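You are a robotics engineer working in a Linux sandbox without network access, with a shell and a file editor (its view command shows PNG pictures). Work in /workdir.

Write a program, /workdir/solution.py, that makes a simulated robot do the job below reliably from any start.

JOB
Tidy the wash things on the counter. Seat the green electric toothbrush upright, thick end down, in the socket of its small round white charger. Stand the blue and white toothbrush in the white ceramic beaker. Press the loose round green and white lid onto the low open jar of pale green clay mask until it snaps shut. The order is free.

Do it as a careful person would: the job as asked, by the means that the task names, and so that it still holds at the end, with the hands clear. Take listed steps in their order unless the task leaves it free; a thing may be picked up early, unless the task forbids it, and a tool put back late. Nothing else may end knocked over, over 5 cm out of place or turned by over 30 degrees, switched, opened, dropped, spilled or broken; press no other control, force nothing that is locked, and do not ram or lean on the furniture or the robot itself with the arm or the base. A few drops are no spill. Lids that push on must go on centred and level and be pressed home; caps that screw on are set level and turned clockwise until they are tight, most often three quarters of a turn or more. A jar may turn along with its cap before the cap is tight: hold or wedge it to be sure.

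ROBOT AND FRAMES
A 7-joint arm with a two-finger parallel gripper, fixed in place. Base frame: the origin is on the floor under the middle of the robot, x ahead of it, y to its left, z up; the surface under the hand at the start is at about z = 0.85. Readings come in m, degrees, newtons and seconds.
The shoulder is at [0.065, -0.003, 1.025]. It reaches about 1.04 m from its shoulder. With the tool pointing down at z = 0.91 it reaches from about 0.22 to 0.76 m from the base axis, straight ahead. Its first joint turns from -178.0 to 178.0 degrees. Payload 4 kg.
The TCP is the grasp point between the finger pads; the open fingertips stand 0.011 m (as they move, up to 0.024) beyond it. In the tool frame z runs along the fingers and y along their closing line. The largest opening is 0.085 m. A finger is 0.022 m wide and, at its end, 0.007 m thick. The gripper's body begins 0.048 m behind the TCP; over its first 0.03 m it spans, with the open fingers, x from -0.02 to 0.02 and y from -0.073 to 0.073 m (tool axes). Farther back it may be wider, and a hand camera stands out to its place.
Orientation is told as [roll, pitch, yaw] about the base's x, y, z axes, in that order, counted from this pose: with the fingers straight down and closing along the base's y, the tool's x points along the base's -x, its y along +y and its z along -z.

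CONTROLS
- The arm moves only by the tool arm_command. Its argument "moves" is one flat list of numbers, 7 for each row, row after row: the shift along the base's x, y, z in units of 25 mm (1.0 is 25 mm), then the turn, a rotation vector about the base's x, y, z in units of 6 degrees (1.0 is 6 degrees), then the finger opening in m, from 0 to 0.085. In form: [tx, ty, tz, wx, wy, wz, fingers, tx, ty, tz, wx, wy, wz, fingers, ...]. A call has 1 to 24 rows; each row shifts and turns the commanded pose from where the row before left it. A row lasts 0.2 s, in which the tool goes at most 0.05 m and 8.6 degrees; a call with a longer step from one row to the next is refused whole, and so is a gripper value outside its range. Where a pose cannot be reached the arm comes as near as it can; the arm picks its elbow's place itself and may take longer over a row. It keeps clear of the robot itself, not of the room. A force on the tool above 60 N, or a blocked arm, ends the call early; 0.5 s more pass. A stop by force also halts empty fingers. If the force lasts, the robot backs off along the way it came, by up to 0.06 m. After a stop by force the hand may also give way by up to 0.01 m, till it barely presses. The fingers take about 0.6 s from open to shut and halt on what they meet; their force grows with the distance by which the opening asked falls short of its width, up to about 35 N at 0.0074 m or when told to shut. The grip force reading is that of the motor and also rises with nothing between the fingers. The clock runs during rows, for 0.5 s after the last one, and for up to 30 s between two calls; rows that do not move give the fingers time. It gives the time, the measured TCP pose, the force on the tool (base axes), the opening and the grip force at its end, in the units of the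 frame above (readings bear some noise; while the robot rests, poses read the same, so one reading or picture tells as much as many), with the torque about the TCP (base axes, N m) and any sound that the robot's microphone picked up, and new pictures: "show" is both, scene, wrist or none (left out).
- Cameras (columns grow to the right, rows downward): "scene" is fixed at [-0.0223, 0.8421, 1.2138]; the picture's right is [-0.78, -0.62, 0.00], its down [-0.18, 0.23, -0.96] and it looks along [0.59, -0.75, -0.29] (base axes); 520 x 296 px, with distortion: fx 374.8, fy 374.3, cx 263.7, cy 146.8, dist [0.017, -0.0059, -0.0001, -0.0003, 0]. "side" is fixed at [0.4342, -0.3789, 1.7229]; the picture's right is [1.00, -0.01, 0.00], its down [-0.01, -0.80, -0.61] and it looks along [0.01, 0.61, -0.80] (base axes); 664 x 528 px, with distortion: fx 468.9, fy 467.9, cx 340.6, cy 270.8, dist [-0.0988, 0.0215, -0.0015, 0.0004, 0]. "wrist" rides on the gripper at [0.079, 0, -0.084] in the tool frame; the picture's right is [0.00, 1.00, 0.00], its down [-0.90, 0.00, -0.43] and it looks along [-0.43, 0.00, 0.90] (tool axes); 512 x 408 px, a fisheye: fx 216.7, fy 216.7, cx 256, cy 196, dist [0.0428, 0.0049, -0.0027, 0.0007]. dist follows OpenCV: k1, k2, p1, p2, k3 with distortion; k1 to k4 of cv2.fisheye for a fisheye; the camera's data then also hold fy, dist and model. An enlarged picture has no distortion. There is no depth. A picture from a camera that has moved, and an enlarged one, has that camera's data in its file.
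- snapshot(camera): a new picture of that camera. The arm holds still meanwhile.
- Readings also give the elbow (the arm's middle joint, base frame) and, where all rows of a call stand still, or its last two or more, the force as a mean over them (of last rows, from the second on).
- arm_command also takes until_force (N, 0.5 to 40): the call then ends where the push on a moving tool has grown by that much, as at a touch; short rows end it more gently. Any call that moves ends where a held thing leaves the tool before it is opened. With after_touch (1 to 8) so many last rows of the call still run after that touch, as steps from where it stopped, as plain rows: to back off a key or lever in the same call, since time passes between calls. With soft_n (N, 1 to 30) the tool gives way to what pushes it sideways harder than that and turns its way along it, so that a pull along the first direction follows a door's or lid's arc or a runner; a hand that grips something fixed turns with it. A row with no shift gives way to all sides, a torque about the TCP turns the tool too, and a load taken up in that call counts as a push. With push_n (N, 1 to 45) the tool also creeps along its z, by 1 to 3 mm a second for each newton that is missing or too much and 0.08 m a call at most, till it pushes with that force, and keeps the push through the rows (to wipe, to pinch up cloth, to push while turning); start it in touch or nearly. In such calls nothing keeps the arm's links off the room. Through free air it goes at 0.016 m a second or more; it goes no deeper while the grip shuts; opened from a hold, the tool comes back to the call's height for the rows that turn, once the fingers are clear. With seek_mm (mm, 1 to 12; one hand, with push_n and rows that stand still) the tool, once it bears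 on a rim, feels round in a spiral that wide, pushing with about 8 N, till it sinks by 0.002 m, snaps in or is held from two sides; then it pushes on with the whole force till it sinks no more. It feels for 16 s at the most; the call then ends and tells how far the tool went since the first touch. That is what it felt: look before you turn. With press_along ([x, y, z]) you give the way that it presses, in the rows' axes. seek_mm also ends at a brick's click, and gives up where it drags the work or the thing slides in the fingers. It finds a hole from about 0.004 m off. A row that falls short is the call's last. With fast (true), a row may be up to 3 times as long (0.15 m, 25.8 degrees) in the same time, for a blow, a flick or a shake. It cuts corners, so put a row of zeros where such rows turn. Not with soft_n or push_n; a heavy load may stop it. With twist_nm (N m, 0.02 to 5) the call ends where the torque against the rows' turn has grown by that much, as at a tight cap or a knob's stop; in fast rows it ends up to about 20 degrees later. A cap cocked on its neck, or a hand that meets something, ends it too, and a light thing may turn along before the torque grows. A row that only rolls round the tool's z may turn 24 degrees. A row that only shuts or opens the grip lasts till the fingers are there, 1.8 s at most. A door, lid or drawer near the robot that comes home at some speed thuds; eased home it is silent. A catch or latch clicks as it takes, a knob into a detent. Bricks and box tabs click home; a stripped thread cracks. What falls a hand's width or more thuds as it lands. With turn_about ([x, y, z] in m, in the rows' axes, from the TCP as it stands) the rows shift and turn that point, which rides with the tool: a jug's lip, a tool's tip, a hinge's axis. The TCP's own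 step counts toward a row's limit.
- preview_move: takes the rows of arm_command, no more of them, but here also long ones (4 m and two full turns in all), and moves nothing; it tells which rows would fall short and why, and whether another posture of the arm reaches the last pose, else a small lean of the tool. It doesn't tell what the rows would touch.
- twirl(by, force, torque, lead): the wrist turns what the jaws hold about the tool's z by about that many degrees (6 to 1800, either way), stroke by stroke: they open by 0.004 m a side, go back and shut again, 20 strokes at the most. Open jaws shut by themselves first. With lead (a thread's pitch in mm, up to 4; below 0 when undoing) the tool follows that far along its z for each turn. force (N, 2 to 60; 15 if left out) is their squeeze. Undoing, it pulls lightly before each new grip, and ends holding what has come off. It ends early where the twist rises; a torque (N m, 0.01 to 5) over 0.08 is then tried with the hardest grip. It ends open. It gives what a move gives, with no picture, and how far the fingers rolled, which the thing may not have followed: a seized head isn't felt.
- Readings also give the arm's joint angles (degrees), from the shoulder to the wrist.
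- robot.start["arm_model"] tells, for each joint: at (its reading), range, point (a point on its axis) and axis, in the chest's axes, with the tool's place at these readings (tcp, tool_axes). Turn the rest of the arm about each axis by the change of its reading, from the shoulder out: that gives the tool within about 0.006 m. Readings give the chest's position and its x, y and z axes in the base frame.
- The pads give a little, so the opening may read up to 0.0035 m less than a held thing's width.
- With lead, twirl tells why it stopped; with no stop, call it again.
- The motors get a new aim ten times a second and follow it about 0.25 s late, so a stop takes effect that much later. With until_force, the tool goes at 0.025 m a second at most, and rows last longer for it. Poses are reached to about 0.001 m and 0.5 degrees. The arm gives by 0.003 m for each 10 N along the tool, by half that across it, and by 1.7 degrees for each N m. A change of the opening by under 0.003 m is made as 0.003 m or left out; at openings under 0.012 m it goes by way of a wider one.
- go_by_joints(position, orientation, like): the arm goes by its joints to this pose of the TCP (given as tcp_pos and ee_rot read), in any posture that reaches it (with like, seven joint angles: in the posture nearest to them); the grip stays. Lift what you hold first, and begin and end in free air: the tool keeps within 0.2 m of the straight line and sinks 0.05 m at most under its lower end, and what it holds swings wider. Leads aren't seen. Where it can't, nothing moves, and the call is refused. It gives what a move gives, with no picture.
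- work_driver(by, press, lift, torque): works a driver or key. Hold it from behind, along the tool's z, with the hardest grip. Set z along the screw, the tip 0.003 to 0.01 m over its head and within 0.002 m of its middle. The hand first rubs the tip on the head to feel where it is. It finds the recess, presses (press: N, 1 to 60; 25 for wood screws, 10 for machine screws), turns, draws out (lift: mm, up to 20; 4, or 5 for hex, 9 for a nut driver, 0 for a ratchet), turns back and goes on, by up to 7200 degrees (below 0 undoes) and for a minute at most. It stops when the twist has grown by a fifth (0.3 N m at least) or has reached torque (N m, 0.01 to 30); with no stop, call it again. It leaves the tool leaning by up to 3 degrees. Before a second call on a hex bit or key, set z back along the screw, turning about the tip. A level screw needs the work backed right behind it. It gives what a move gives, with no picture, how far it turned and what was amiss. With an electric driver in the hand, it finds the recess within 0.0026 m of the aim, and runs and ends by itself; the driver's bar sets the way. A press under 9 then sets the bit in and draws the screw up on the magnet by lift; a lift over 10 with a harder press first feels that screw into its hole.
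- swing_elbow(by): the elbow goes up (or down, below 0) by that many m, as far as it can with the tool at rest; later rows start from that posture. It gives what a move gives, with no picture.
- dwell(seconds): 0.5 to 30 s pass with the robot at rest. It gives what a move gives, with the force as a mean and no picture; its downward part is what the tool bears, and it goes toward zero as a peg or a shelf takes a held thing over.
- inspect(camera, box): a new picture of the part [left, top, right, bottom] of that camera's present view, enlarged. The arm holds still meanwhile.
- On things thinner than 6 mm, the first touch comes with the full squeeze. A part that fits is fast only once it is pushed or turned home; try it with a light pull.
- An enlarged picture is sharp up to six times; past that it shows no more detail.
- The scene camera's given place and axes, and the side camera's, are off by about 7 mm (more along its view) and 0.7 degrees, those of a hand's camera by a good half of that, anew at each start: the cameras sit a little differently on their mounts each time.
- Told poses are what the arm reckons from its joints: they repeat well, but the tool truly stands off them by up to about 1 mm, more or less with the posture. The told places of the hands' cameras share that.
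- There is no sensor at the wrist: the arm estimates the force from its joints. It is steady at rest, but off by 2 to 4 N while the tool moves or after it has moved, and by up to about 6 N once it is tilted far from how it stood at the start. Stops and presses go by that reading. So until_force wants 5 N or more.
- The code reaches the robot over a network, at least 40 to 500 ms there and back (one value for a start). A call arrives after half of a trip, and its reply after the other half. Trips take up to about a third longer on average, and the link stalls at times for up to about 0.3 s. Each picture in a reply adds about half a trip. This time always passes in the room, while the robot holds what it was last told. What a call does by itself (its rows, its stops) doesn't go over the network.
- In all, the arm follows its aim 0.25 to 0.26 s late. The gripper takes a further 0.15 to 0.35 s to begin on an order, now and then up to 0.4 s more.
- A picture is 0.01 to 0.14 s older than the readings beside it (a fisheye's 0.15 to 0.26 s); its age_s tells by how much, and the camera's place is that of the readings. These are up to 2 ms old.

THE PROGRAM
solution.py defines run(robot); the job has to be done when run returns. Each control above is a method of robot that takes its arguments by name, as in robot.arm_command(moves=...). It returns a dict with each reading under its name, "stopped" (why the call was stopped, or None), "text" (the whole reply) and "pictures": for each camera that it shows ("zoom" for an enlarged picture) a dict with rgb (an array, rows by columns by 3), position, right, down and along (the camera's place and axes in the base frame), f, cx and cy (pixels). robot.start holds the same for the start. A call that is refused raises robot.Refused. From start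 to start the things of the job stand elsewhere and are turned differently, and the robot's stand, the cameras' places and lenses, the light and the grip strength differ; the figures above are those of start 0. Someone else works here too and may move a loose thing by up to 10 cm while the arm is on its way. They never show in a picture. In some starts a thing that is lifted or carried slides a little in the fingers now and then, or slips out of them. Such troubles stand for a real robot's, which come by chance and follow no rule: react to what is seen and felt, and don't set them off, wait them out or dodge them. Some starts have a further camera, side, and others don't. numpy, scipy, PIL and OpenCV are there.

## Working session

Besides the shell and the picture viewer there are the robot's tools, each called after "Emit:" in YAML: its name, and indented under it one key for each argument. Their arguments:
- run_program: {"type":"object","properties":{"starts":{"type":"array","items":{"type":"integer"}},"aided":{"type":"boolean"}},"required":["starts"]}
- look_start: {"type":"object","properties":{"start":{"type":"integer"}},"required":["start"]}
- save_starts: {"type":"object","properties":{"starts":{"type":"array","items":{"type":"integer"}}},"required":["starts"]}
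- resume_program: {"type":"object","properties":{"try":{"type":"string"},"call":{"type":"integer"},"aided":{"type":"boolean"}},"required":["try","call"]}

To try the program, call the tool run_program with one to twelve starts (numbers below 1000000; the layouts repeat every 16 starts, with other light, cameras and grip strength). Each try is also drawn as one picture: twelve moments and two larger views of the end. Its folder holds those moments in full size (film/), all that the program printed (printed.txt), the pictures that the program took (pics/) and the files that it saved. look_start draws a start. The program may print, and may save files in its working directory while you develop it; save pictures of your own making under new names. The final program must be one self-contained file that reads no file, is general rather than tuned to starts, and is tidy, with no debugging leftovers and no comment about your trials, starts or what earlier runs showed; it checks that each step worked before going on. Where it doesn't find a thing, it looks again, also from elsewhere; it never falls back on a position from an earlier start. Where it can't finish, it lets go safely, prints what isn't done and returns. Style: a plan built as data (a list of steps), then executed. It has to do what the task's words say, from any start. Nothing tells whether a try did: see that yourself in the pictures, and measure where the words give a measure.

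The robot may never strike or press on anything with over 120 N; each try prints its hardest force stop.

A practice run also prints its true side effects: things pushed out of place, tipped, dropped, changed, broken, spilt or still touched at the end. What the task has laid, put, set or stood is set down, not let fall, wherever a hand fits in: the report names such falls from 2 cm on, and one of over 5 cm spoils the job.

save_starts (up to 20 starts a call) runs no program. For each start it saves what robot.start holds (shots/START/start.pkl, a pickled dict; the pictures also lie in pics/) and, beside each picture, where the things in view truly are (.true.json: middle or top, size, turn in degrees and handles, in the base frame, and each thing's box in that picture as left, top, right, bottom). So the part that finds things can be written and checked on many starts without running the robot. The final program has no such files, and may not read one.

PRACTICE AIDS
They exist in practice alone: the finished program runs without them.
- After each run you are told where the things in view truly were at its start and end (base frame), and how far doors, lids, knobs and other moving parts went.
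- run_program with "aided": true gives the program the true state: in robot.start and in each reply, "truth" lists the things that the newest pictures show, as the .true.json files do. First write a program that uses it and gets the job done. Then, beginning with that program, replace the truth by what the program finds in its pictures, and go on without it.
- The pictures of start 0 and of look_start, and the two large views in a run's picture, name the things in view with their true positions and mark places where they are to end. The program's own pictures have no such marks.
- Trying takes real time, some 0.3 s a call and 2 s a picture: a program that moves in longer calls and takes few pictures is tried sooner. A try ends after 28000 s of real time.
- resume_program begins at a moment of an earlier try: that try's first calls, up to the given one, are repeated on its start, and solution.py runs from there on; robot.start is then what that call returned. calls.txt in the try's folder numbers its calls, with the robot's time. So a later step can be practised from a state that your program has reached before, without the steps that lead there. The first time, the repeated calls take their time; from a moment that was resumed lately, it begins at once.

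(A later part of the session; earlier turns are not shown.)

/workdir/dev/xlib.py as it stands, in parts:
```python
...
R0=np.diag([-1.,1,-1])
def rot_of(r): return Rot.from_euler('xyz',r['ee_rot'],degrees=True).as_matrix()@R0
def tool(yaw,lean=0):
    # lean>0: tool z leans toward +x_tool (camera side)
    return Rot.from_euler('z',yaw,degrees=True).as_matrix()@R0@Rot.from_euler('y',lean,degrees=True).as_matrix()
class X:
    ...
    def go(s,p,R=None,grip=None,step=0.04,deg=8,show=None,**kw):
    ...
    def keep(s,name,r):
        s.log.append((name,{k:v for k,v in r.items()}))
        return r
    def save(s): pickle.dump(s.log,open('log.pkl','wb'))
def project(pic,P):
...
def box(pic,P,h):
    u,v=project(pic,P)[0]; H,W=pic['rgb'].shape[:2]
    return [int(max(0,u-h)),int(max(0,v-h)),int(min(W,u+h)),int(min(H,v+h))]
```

View /workdir/dev/v/a.png

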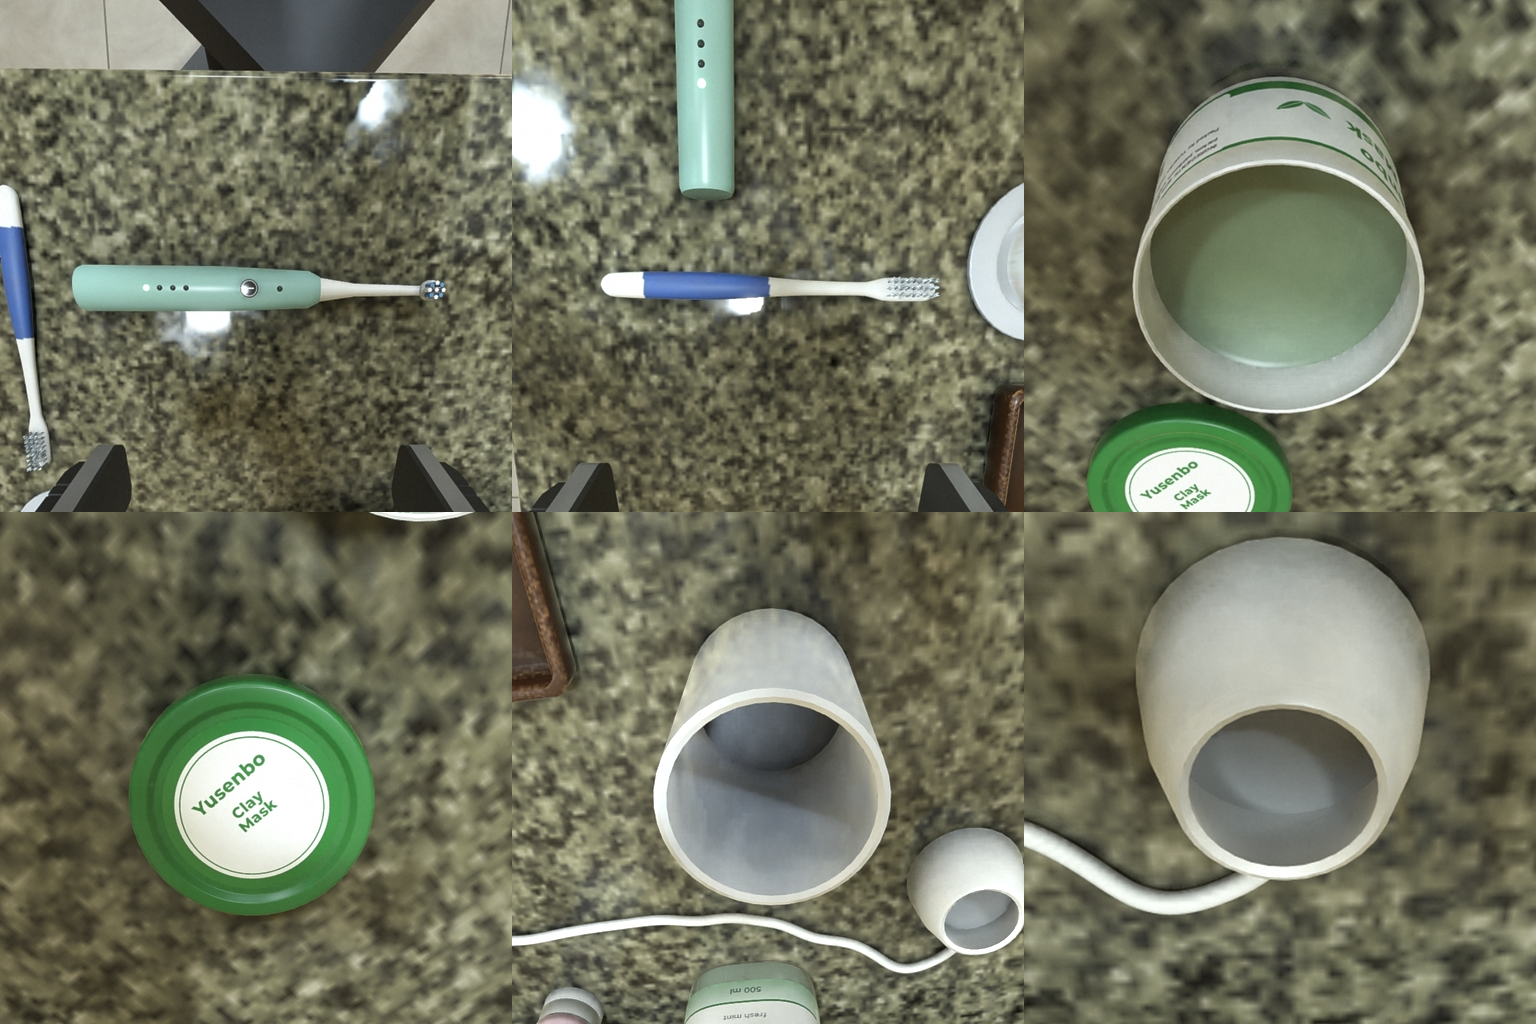

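View /workdir/dev/v/b.png

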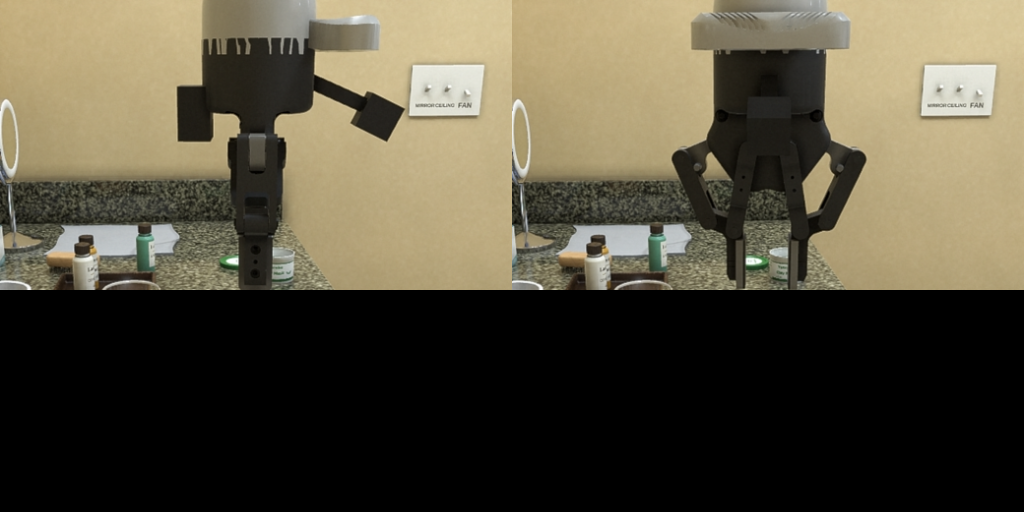

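```bash
cd /workdir; cat > dev/truth.py <<'EOF'
import json,numpy as np,pickle
def truth(i):
    i%=16
    T={}
    for c in ['scene','side','wrist']:
        for t in json.load(open(f'/workdir/shots/{i}/pics/000_{c}.true.json'))['things']:
            if t['name']=='lid' and t['size'][0]<0.05: continue
            T[t['name']]=t
    e=np.array(T['electric toothbrush']['centre']);c=np.array(T['charging cup']['top'])
    a=np.radians(T['charging cup']['yaw']-90)
    u=np.array([np.cos(a),np.sin(a),0]);v=np.array([-np.sin(a),np.cos(a),0])
    lid=np.array(T['lid']['centre']) if 'lid' in T else e+0.018*u-0.574*v
    return dict(u=u,v=v,a=np.degrees(a),ebrush=e,charger=c,lid=lid,jar=np.array(T['clay mask jar']['centre']),beaker=np.array(T['brush mug']['top']),brush=np.array(T['toothbrush']['centre']),brush_yaw=T['toothbrush']['yaw'])
EOF
python3 -c "
import sys;sys.path.insert(0,'dev')
from truth import *
for i in range(16):
    T=truth(i);d=pickle.load(open(f'shots/{i}/start.pkl','rb'))
    f=lambda p:'(%.2f %5.2f r%.2f)'%(p@T['u'],p@T['v'],np.hypot(*p[:2]))
    print('%2d %3.0f'%(i,T['a']),*[k[:3]+f(T[k]) for k in ('ebrush','charger','beaker','lid','jar','brush')],'%4d'%((T['brush_yaw']-T['a']+180)%360-180),'tcp',f(np.array(d['tcp_pos'])),np.round(d['joint angles']).astype(int)[[0,2,4,6]])
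import cv2
from xlib import *
L=dict(pickle.load(open('runs/002_start0/log.pkl','rb')))
p=np.array([0.25,0.45,1.08]);out=[]
for n,yaw,ax in (('grip_side',34.9,0),('grip_front',-55.4,1)):
    pic=L[n]['pictures']['zoom'];R=tool(yaw)
    a,z=np.meshgrid(np.arange(-0.11,0.11,0.0004),np.arange(-0.18,0.03,0.0004))
    P=p+a[...,None]*R[:,ax]+z[...,None]*R[:,2]
    uv=project(pic,P.reshape(-1,3)).reshape(*a.shape,2).astype('f4')
    im=cv2.remap(pic['rgb'][:,:,::-1],uv[...,0],uv[...,1],1);im=(255*(im/255)**0.6).astype('u1')
    for k in range(-10,11,2): cv2.line(im,(275+k*25,0),(275+k*25,524),(0,0,255) if k==0 else (255,128,0),1)
    for k in range(0,21,2): cv2.line(im,(0,k*25),(549,k*25),(0,0,255) if k==18 else (255,128,0),1)
    out.append(im)
cv2.imwrite('dev/v/b.png',np.hstack(out))
"
```

```text
 0  42 ebr(0.41  0.00 r0.41) cha(0.86 -0.05 r0.86) bea(0.75 -0.14 r0.77) lid(0.43 -0.57 r0.71) jar(0.37 -0.48 r0.61) bru(0.44 -0.16 r0.47)    0 tcp (0.37  0.07 r0.38) [ 60  -2   0 119]
 1  43 ebr(0.42 -0.05 r0.43) cha(0.87 -0.09 r0.88) bea(0.78 -0.19 r0.81) lid(0.44 -0.62 r0.76) jar(0.35 -0.40 r0.53) bru(0.40 -0.27 r0.48)  -14 tcp (0.39 -0.24 r0.46) [-30 -69  22 144]
 2   6 ebr(0.35 -0.02 r0.35) cha(0.80 -0.07 r0.80) bea(0.75 -0.40 r0.85) lid(0.37 -0.60 r0.70) jar(0.31 -0.51 r0.59) bru(0.39 -0.37 r0.54)   26 tcp (0.39 -0.25 r0.46) [ -14   23   -5 -144]
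 3  52 ebr(0.43 -0.06 r0.44) cha(0.88 -0.10 r0.89) bea(0.76 -0.16 r0.77) lid(0.45 -0.63 r0.78) jar(0.54 -0.39 r0.67) bru(0.44 -0.27 r0.51)   -7 tcp (0.37  0.08 r0.38) [ 73   0   0 107]
 4  39 ebr(0.42  0.00 r0.42) cha(0.87 -0.04 r0.87) bea(0.82 -0.27 r0.86) lid(0.43 -0.57 r0.72) jar(0.44 -0.40 r0.59) bru(0.55 -0.34 r0.65)   94 tcp (0.44 -0.12 r0.46) [ -4 -43  12 142]
 5  90 ebr(0.37 -0.06 r0.37) cha(0.82 -0.10 r0.83) bea(0.69 -0.19 r0.71) lid(0.39 -0.63 r0.74) jar(0.35 -0.47 r0.58) bru(0.38 -0.28 r0.48)   60 tcp (0.38 -0.03 r0.38) [93 -2  0 85]
 6  43 ebr(0.43 -0.00 r0.43) cha(0.88 -0.05 r0.88) bea(0.76 -0.08 r0.76) lid(0.45 -0.58 r0.73) jar(0.46 -0.42 r0.63) bru(0.34 -0.37 r0.50)   86 tcp (0.36 -0.10 r0.38) [ 25  -8   0 147]
 7   3 ebr(0.38  0.01 r0.38) cha(0.83 -0.03 r0.83) bea(0.72 -0.12 r0.73) lid(0.40 -0.57 r0.69) jar(0.29 -0.67 r0.73) bru(0.32 -0.26 r0.41)  -25 tcp (0.40 -0.32 r0.52) [ -29   17   -6 -134]
 8  46 ebr(0.42 -0.02 r0.42) cha(0.87 -0.06 r0.87) bea(0.81 -0.16 r0.83) lid(0.44 -0.59 r0.74) jar(0.44 -0.45 r0.63) bru(0.34 -0.39 r0.52)   85 tcp (0.26 -0.28 r0.38) [-116  -72  -26 -141]
 9 -267 ebr(0.38 -0.04 r0.38) cha(0.83 -0.08 r0.83) bea(0.72 -0.13 r0.73) lid(0.40 -0.61 r0.73) jar(0.35 -0.29 r0.46) bru(0.45 -0.25 r0.51)   97 tcp (0.29 -0.36 r0.46) [ 46  -1   0 132]
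10  38 ebr(0.44 -0.03 r0.44) cha(0.89 -0.07 r0.89) bea(0.79 -0.17 r0.81) lid(0.46 -0.60 r0.76) jar(0.41 -0.38 r0.56) bru(0.49 -0.24 r0.55)    0 tcp (0.36  0.09 r0.38) [ 63   3   0 120]
11   6 ebr(0.38  0.01 r0.38) cha(0.83 -0.04 r0.83) bea(0.72 -0.03 r0.72) lid(0.40 -0.56 r0.69) jar(0.34 -0.43 r0.55) bru(0.47 -0.48 r0.67)  -97 tcp (0.18 -0.39 r0.43) [ -53   18   -4 -110]
12  40 ebr(0.43 -0.04 r0.43) cha(0.88 -0.08 r0.88) bea(0.83 -0.30 r0.88) lid(0.44 -0.61 r0.76) jar(0.55 -0.39 r0.67) bru(0.37 -0.29 r0.47) -158 tcp (0.35 -0.30 r0.46) [  54   98  -35 -141]
13   0 ebr(0.42 -0.03 r0.42) cha(0.87 -0.07 r0.87) bea(0.81 -0.41 r0.91) lid(0.44 -0.60 r0.74) jar(0.34 -0.47 r0.59) bru(0.44 -0.27 r0.52)  -62 tcp (0.38  0.00 r0.38) [-114  -72  -26 -144]
14   0 ebr(0.37 -0.06 r0.38) cha(0.82 -0.11 r0.83) bea(0.70 -0.16 r0.72) lid(0.39 -0.64 r0.75) jar(0.47 -0.41 r0.62) bru(0.39 -0.30 r0.49) -107 tcp (0.45 -0.11 r0.46) [   7   32   -7 -157]
15  45 ebr(0.39 -0.06 r0.39) cha(0.84 -0.11 r0.85) bea(0.80 -0.28 r0.85) lid(0.41 -0.64 r0.76) jar(0.32 -0.55 r0.63) bru(0.45 -0.35 r0.57)  100 tcp (0.19 -0.42 r0.46) [   0   30   -6 -150]
```

View /workdir/dev/v/b.png

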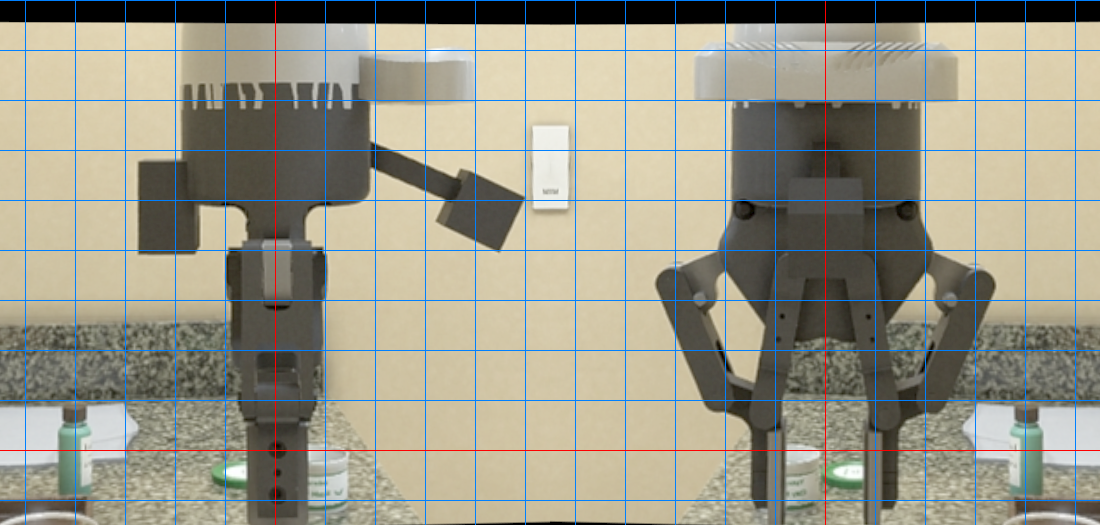

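```bash
cd /workdir; cat >> dev/xlib.py <<'EOF'
def wrap(a): return (a+180)%360-180
def polar(p,yaw,lean):
    az=np.degrees(np.arctan2(p[1],p[0]-0.06))
    return np.array([np.hypot(p[0]-0.06,p[1]),az,p[2],(yaw-az)%360,lean])
def unpolar(q):
    a=np.radians(q[1])
    return np.array([0.06+q[0]*np.cos(a),q[0]*np.sin(a),q[2]]),tool(q[1]+q[3],q[4])
def brief(r): return ' '.join(l for l in r['text'].split('\n') if not l.startswith(('chest','elbow','joints allow')))
def travel(x,p,yaw,lean,show=None):
    R=rot_of(x.r); y0=np.degrees(np.arctan2(-R[0,1],R[1,1])); l0=np.degrees(np.arctan2(R[2,0],-R[2,2]))
    a=polar(x.r['tcp_pos'],y0,l0); b=polar(p,yaw,lean)
    n=int(max(1,np.ceil(np.linalg.norm(np.array(p)-x.r['tcp_pos'])*1.2/0.035),np.ceil(np.hypot(abs(b[3]+b[1]-a[3]-a[1]),b[4]-a[4])/7.5)))
    poses=[(np.array(x.r['tcp_pos']),R)]+[unpolar(a+(b-a)*k/n) for k in range(1,n+1)]
    rows=[list((q[0]-o[0])/0.025)+list(Rot.from_matrix(q[1]@o[1].T).as_rotvec(degrees=True)/6)+[x.grip] for o,q in zip(poses,poses[1:])]
    for i in range(0,n,24):
        x.r=x.robot.arm_command(moves=[float(v) for r in rows[i:i+24] for v in r])
        if x.r['stopped']: print('STOP',x.r['stopped']);break
    print('travel',brief(x.r))
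def joints(x,p,yaw,lean):
    q=polar(p,yaw,lean)
    e=Rot.from_matrix(tool(yaw,lean)@R0).as_euler('xyz',degrees=True)
    x.r=x.robot.go_by_joints(position=[float(v) for v in p],orientation=[float(v) for v in e],like=[float(q[1]),20.,0.,80.,0.,70.,float(q[3]-180)])
    print('joints',brief(x.r))
def hold(x,grip,n=1,**kw):
    x.grip=grip; x.r=x.robot.arm_command(moves=[0,0,0,0,0,0,grip]*n,**kw); print('grip',brief(x.r)); return x.r
def shot(x,name,cam,P,h):
    pic=x.robot.snapshot(camera=cam)['pictures'][cam] if cam=='wrist' else x.robot.start['pictures'][cam]
    r=x.robot.inspect(camera=cam,box=box(pic,P,h)); r['pictures'][cam]=pic; r['pose']=(x.r['tcp_pos'],x.r['ee_rot']); x.keep(name,r)
    for t in r.get('truth',[]):
        if t['name'] in('electric toothbrush','toothbrush','toothbrush charger','clay mask jar','toothbrush beaker') or t['name']=='lid' and t['size'][0]>0.05: print('   ',name,t['name'],t['centre'],t['size'],t['yaw'],t['tilt'],t['foot_top_z'])
EOF
cat > dev/x2.py <<'EOF'
def run(robot):
    x=X(robot); Z=np.array([0,0,1.])
    joints(x,[0.45,0,1.15],150,20)
    # electric
    al=45; g=np.array([0.422,-0.025+0.001,0.864])
    p=g+Z*0.011
    travel(x,p+Z*0.08,90,al); hold(x,0.055)
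    print(robot.preview_move(moves=[0,0,-3,0,0,0,0.05, 30,0,0,0,0,0,0.05])['text'])
    print(brief(x.go(p+Z*0.015))); shot(x,'e_pre','wrist',g,100)
    print(brief(x.go(p,step=0.005))); hold(x,0.0,2); shot(x,'e_grasp_s','side',g,50)
    print(brief(x.go(p+Z*0.1,step=0.02))); shot(x,'e_held','wrist',g+Z*0.1+[0,-0.07,0],90)
    travel(x,[0.48,-0.05,1.08],60,0)
    travel(x,[0.55,-0.05,1.08],30,-45)
    c=np.array([0.872,-0.068,0.863]); yaw=25
    h=np.array([np.cos(np.radians(yaw)),np.sin(np.radians(yaw)),0])
    p=c+Z*0.115-h*0.011
    travel(x,p+Z*0.07,yaw,-45)
    print(brief(x.go(p+Z*0.04,tool(yaw,-45)))); shot(x,'e_hover','wrist',c+Z*0.05,80); shot(x,'e_hover_s','scene',c+Z*0.07,60)
    print(brief(x.go(p-Z*0.005,step=0.004,until_force=8)));  shot(x,'e_in','wrist',c+Z*0.05,80)
    hold(x,0.05,2)
    print(brief(x.go(np.array(x.r['tcp_pos'])-0.08*rot_of(x.r)[:,2]))); shot(x,'e_done','scene',c+Z*0.1,70)
    travel(x,[0.55,-0.15,1.1],30,0)
    # manual
    yaw=-62; al=20; h=np.array([np.cos(np.radians(yaw)),np.sin(np.radians(yaw)),0])
    g=np.array([0.439,-0.273,0.855])+h*0.03
    R=tool(yaw,al); p=g-0.02*R[:,2]; p[2]=0.8505+0.024*np.cos(np.radians(al))+0.011*np.sin(np.radians(al))+0.001
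    travel(x,p+Z*0.1,yaw,al); hold(x,0.03)
    print(brief(x.go(p+Z*0.015))); print(brief(x.go(p,step=0.005))); hold(x,0.0,2); shot(x,'m_grasp_s','side',g,40)
    print(brief(x.go(p+Z*0.1,step=0.02))); shot(x,'m_held','wrist',g+Z*0.1-0.05*h,110)
    tip=R.T@(g-0.125*h-p)
    b=np.array([0.814,-0.409,0.857]); yaw=-55; lam=20; R=tool(yaw,al-90+lam)
    h=np.array([np.cos(np.radians(yaw)),np.sin(np.radians(yaw)),0])
    p=b-0.017*h-R@tip
    travel(x,[0.55,-0.25,1.12],yaw,al-90+lam)
    ax=Z*np.cos(np.radians(lam))+h*np.sin(np.radians(lam))
    travel(x,p+ax*0.07+Z*0.05,yaw,al-90+lam); shot(x,'m_hover','wrist',b+Z*0.11,110)
    print(brief(x.go(p+ax*0.07))); print(brief(x.go(p+Z*0.003,step=0.004,until_force=6))); shot(x,'m_in','side',b+Z*0.1,60)
    hold(x,0.03,2)
    print(brief(x.go(np.array(x.r['tcp_pos'])-0.08*rot_of(x.r)[:,2]))); shot(x,'m_done','side',b+Z*0.1,60)
    travel(x,[0.45,-0.35,1.08],-110,0)
    # lid
    l=np.array([0.440,-0.599,0.8505+0.0165]); yaw=-150
    travel(x,l+[0,0.03,0.07],yaw,0); hold(x,0.085)
    print(brief(x.go(l+Z*0.03)));print(brief(x.go(l,step=0.005))); hold(x,0.0,2); shot(x,'l_grasp_s','side',l,30)
    print(brief(x.go(l+[0,0.03,0.08],step=0.02))); shot(x,'l_held','wrist',l+[0,0.03,0.07],110)
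    j=np.array([0.344,-0.475,0.899+0.0165])
    print(brief(x.go(j+Z*0.02))); shot(x,'l_hover','wrist',j,110)
    print(brief(x.go(j-Z*0.015,step=0.002,until_force=8))); shot(x,'l_on_s','side',j,30)
    for n in (15,25,40): hold(x,0.0,8,push_n=n)
    hold(x,0.085,2); print(brief(x.go(j+Z*0.05))); shot(x,'l_done','wrist',j-Z*0.02,80); shot(x,'l_done_s','scene',j-Z*0.02,25)
    x.save()
EOF
cat dev/xlib.py dev/x2.py > solution.py
```

```text
(no output)
```

Emit:
run_program:
  starts: [13]
  aided: true

```text
start 13: the program ran to its end; ended at 94 s after 70 calls; force stops 0; side effects: none; picture: runs/003_start13/film.png
truly, at the start (base frame, m): electric toothbrush middle [0.422, -0.025, 0.864], turned -180.0 degrees; charging cup top [0.872, -0.068, 0.863], turned 90.0 degrees; toothbrush middle [0.439, -0.273, 0.858], turned -62.0 degrees; brush mug top [0.814, -0.409, 0.857], turned 23.0 degrees; clay mask jar middle [0.344, -0.475, 0.875], turned -8.0 degrees; toothbrush key middle [0.422, -0.031, 0.878], slid to -0.0 (shut 0.0, open 0.002); tumbler middle [0.642, -0.069, 0.903], turned 90.0 degrees; hair dryer middle [0.69, 0.103, 0.888], turned 90.0 degrees; tumbler middle [0.612, -0.169, 0.903], turned 90.0 degrees; coaster middle [0.642, -0.069, 0.852], turned 90.0 degrees; hair dryer switch middle [0.7, 0.049, 0.904], slid to 0.0 (shut 0.0, open 0.016); coaster middle [0.612, -0.169, 0.852], turned 90.0 degrees
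truly, at the end (base frame, m): electric toothbrush middle [0.872, -0.067, 0.978], turned 115.0 degrees; charging cup top [0.872, -0.068, 0.863], turned 90.0 degrees; toothbrush middle [0.364, -0.298, 0.858], turned -79.0 degrees; brush mug top [0.814, -0.409, 0.857], turned 23.0 degrees; clay mask jar middle [0.346, -0.478, 0.875], turned -9.0 degrees; lid middle [0.346, -0.478, 0.898], turned 86.0 degrees; lid middle [0.613, -0.559, 0.932], turned -80.0 degrees; small shower gel bottle middle [0.613, -0.559, 0.893], turned -80.0 degrees; guest tray middle [0.673, -0.369, 0.861], turned 90.0 degrees; lid middle [0.703, -0.458, 0.938], turned -95.0 degrees; small shampoo bottle middle [0.703, -0.458, 0.899], turned -95.0 degrees; lid middle [0.703, -0.408, 0.938], turned -86.0 degrees; small conditioner bottle middle [0.703, -0.408, 0.899], turned -86.0 degrees; tumbler middle [0.612, -0.169, 0.903], turned 90.0 degrees; coaster middle [0.612, -0.169, 0.852], turned 90.0 degrees; nail brush middle [0.743, -0.568, 0.867], turned 165.0 degrees
truly, parts that move: toothbrush key slides from 0 (shut) to 2 (open) mm: -0 at the start, -0 to -0 on the way, -0 at the end; hair dryer switch slides from 0 (shut) to 16 (open) mm: 0 at the start, 0 to 0 on the way, 0 at the end; top left drawer slides from 0 (shut) to 420 (open) mm: 0 at the start, 0 to 0 on the way, 0 at the end; left cupboard door turns from 0 (shut) to 100 (open) degrees: 0 at the start, 0 to 0 on the way, 0 at the end; top right drawer slides from 0 (shut) to 420 (open) mm: 0 at the start, 0 to 0 on the way, 0 at the end
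7] stopped in row 14: the force on the tool changed by as much as was asked; the commanded pose now lies on the row's line, as far along as the tool got
    l_on_s electric toothbrush [0.872, -0.067, 0.978] [0.028, 0.028, 0.228] 115.0 0 [0.864, 1.092]
    l_on_s toothbrush [0.364, -0.298, 0.858] [0.19, 0.015, 0.017] -79.0 11 [0.849, 0.868]
    l_on_s clay mask jar [0.344, -0.475, 0.875] [0.064, 0.064, 0.049] -8.0 0 [0.85, 0.899]
    l_on_s lid [0.348, -0.473, 0.903] [0.072, 0.072, 0.01] 90.0 3 [0.896, 0.911]
grip t: 85.4 tcp_pos: [0.3451, -0.4754, 0.915] ee_rot: [0.6, -0.1, -150.0] force: [-2.0, 4.7, 14.9] mean force: [-1.56, 4.22, 12.96] torque: [-0.33, -0.06, 0.1] grip_width: 0.0714 grip_force: 34.0 joint angles: [-75.9, 43.1, -32.2, 74.2, 23.2, 68.5, 72.6]
grip t: 87.5 tcp_pos: [0.345, -0.4756, 0.9147] ee_rot: [0.4, 0.0, -149.9] force: [-3.3, 6.2, 24.5] mean force: [-3.27, 6.15, 23.6] torque: [-0.02, 0.02, 0.14] grip_width: 0.0714 grip_force: 33.7 joint angles: [-75.9, 43.3, -32.2, 73.8, 23.1, 68.9, 72.8]
grip t: 90.3 tcp_pos: [0.3458, -0.4784, 0.8729] ee_rot: [0.8, -0.2, -150.1] force: [-1.0, -0.3, 16.8] mean force: [-1.68, 1.12, 18.72] torque: [0.24, 0.02, -0.01] grip_width: 0.0714 grip_force: 30.7 joint angles: [-75.4, 45.8, -30.6, 77.1, 24.6, 62.8, 71.3] heard: snap
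grip t: 91.9 tcp_pos: [0.3458, -0.4783, 0.8729] ee_rot: [0.8, -0.2, -150.1] force: [-0.1, -0.2, -0.4] mean force: [-0.12, -0.12, -0.35] torque: [0.05, 0.07, 0.06] grip_width: 0.0846 grip_force: 0.2 joint angles: [-75.4, 45.8, -30.5, 77.3, 24.5, 62.7, 71.4]
t: 93.1 tcp_pos: [0.3422, -0.472, 0.9547] ee_rot: [-0.1, -0.1, -150.0] force: [-0.2, -0.8, -0.5] torque: [-0.11, 0.04, 0.09] grip_width: 0.0846 grip_force: 0.0 joint angles: [-75.6, 40.6, -32.0, 70.6, 21.1, 74.5, 74.3]
    l_done electric toothbrush [0.872, -0.067, 0.978] [0.028, 0.028, 0.228] 115.0 0 [0.864, 1.092]
    l_done toothbrush [0.364, -0.298, 0.858] [0.19, 0.015, 0.017] -79.0 11 [0.849, 0.868]
    l_done clay mask jar [0.346, -0.478, 0.875] [0.064, 0.064, 0.049] -9.0 0 [0.85, 0.899]
    l_done lid [0.346, -0.478, 0.898] [0.072, 0.072, 0.01] 86.0 0 [0.893, 0.903]
    l_done_s electric toothbrush [0.872, -0.067, 0.978] [0.028, 0.028, 0.228] 115.0 0 [0.864, 1.092]
    l_done_s toothbrush [0.364, -0.298, 0.858] [0.19, 0.015, 0.017] -79.0 11 [0.849, 0.868]
    l_done_s clay mask jar [0.346, -0.478, 0.875] [0.064, 0.064, 0.049] -9.0 0 [0.85, 0.899]
    l_done_s lid [0.346, -0.478, 0.898] [0.072, 0.072, 0.01] 86.0 0 [0.893, 0.903]
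```

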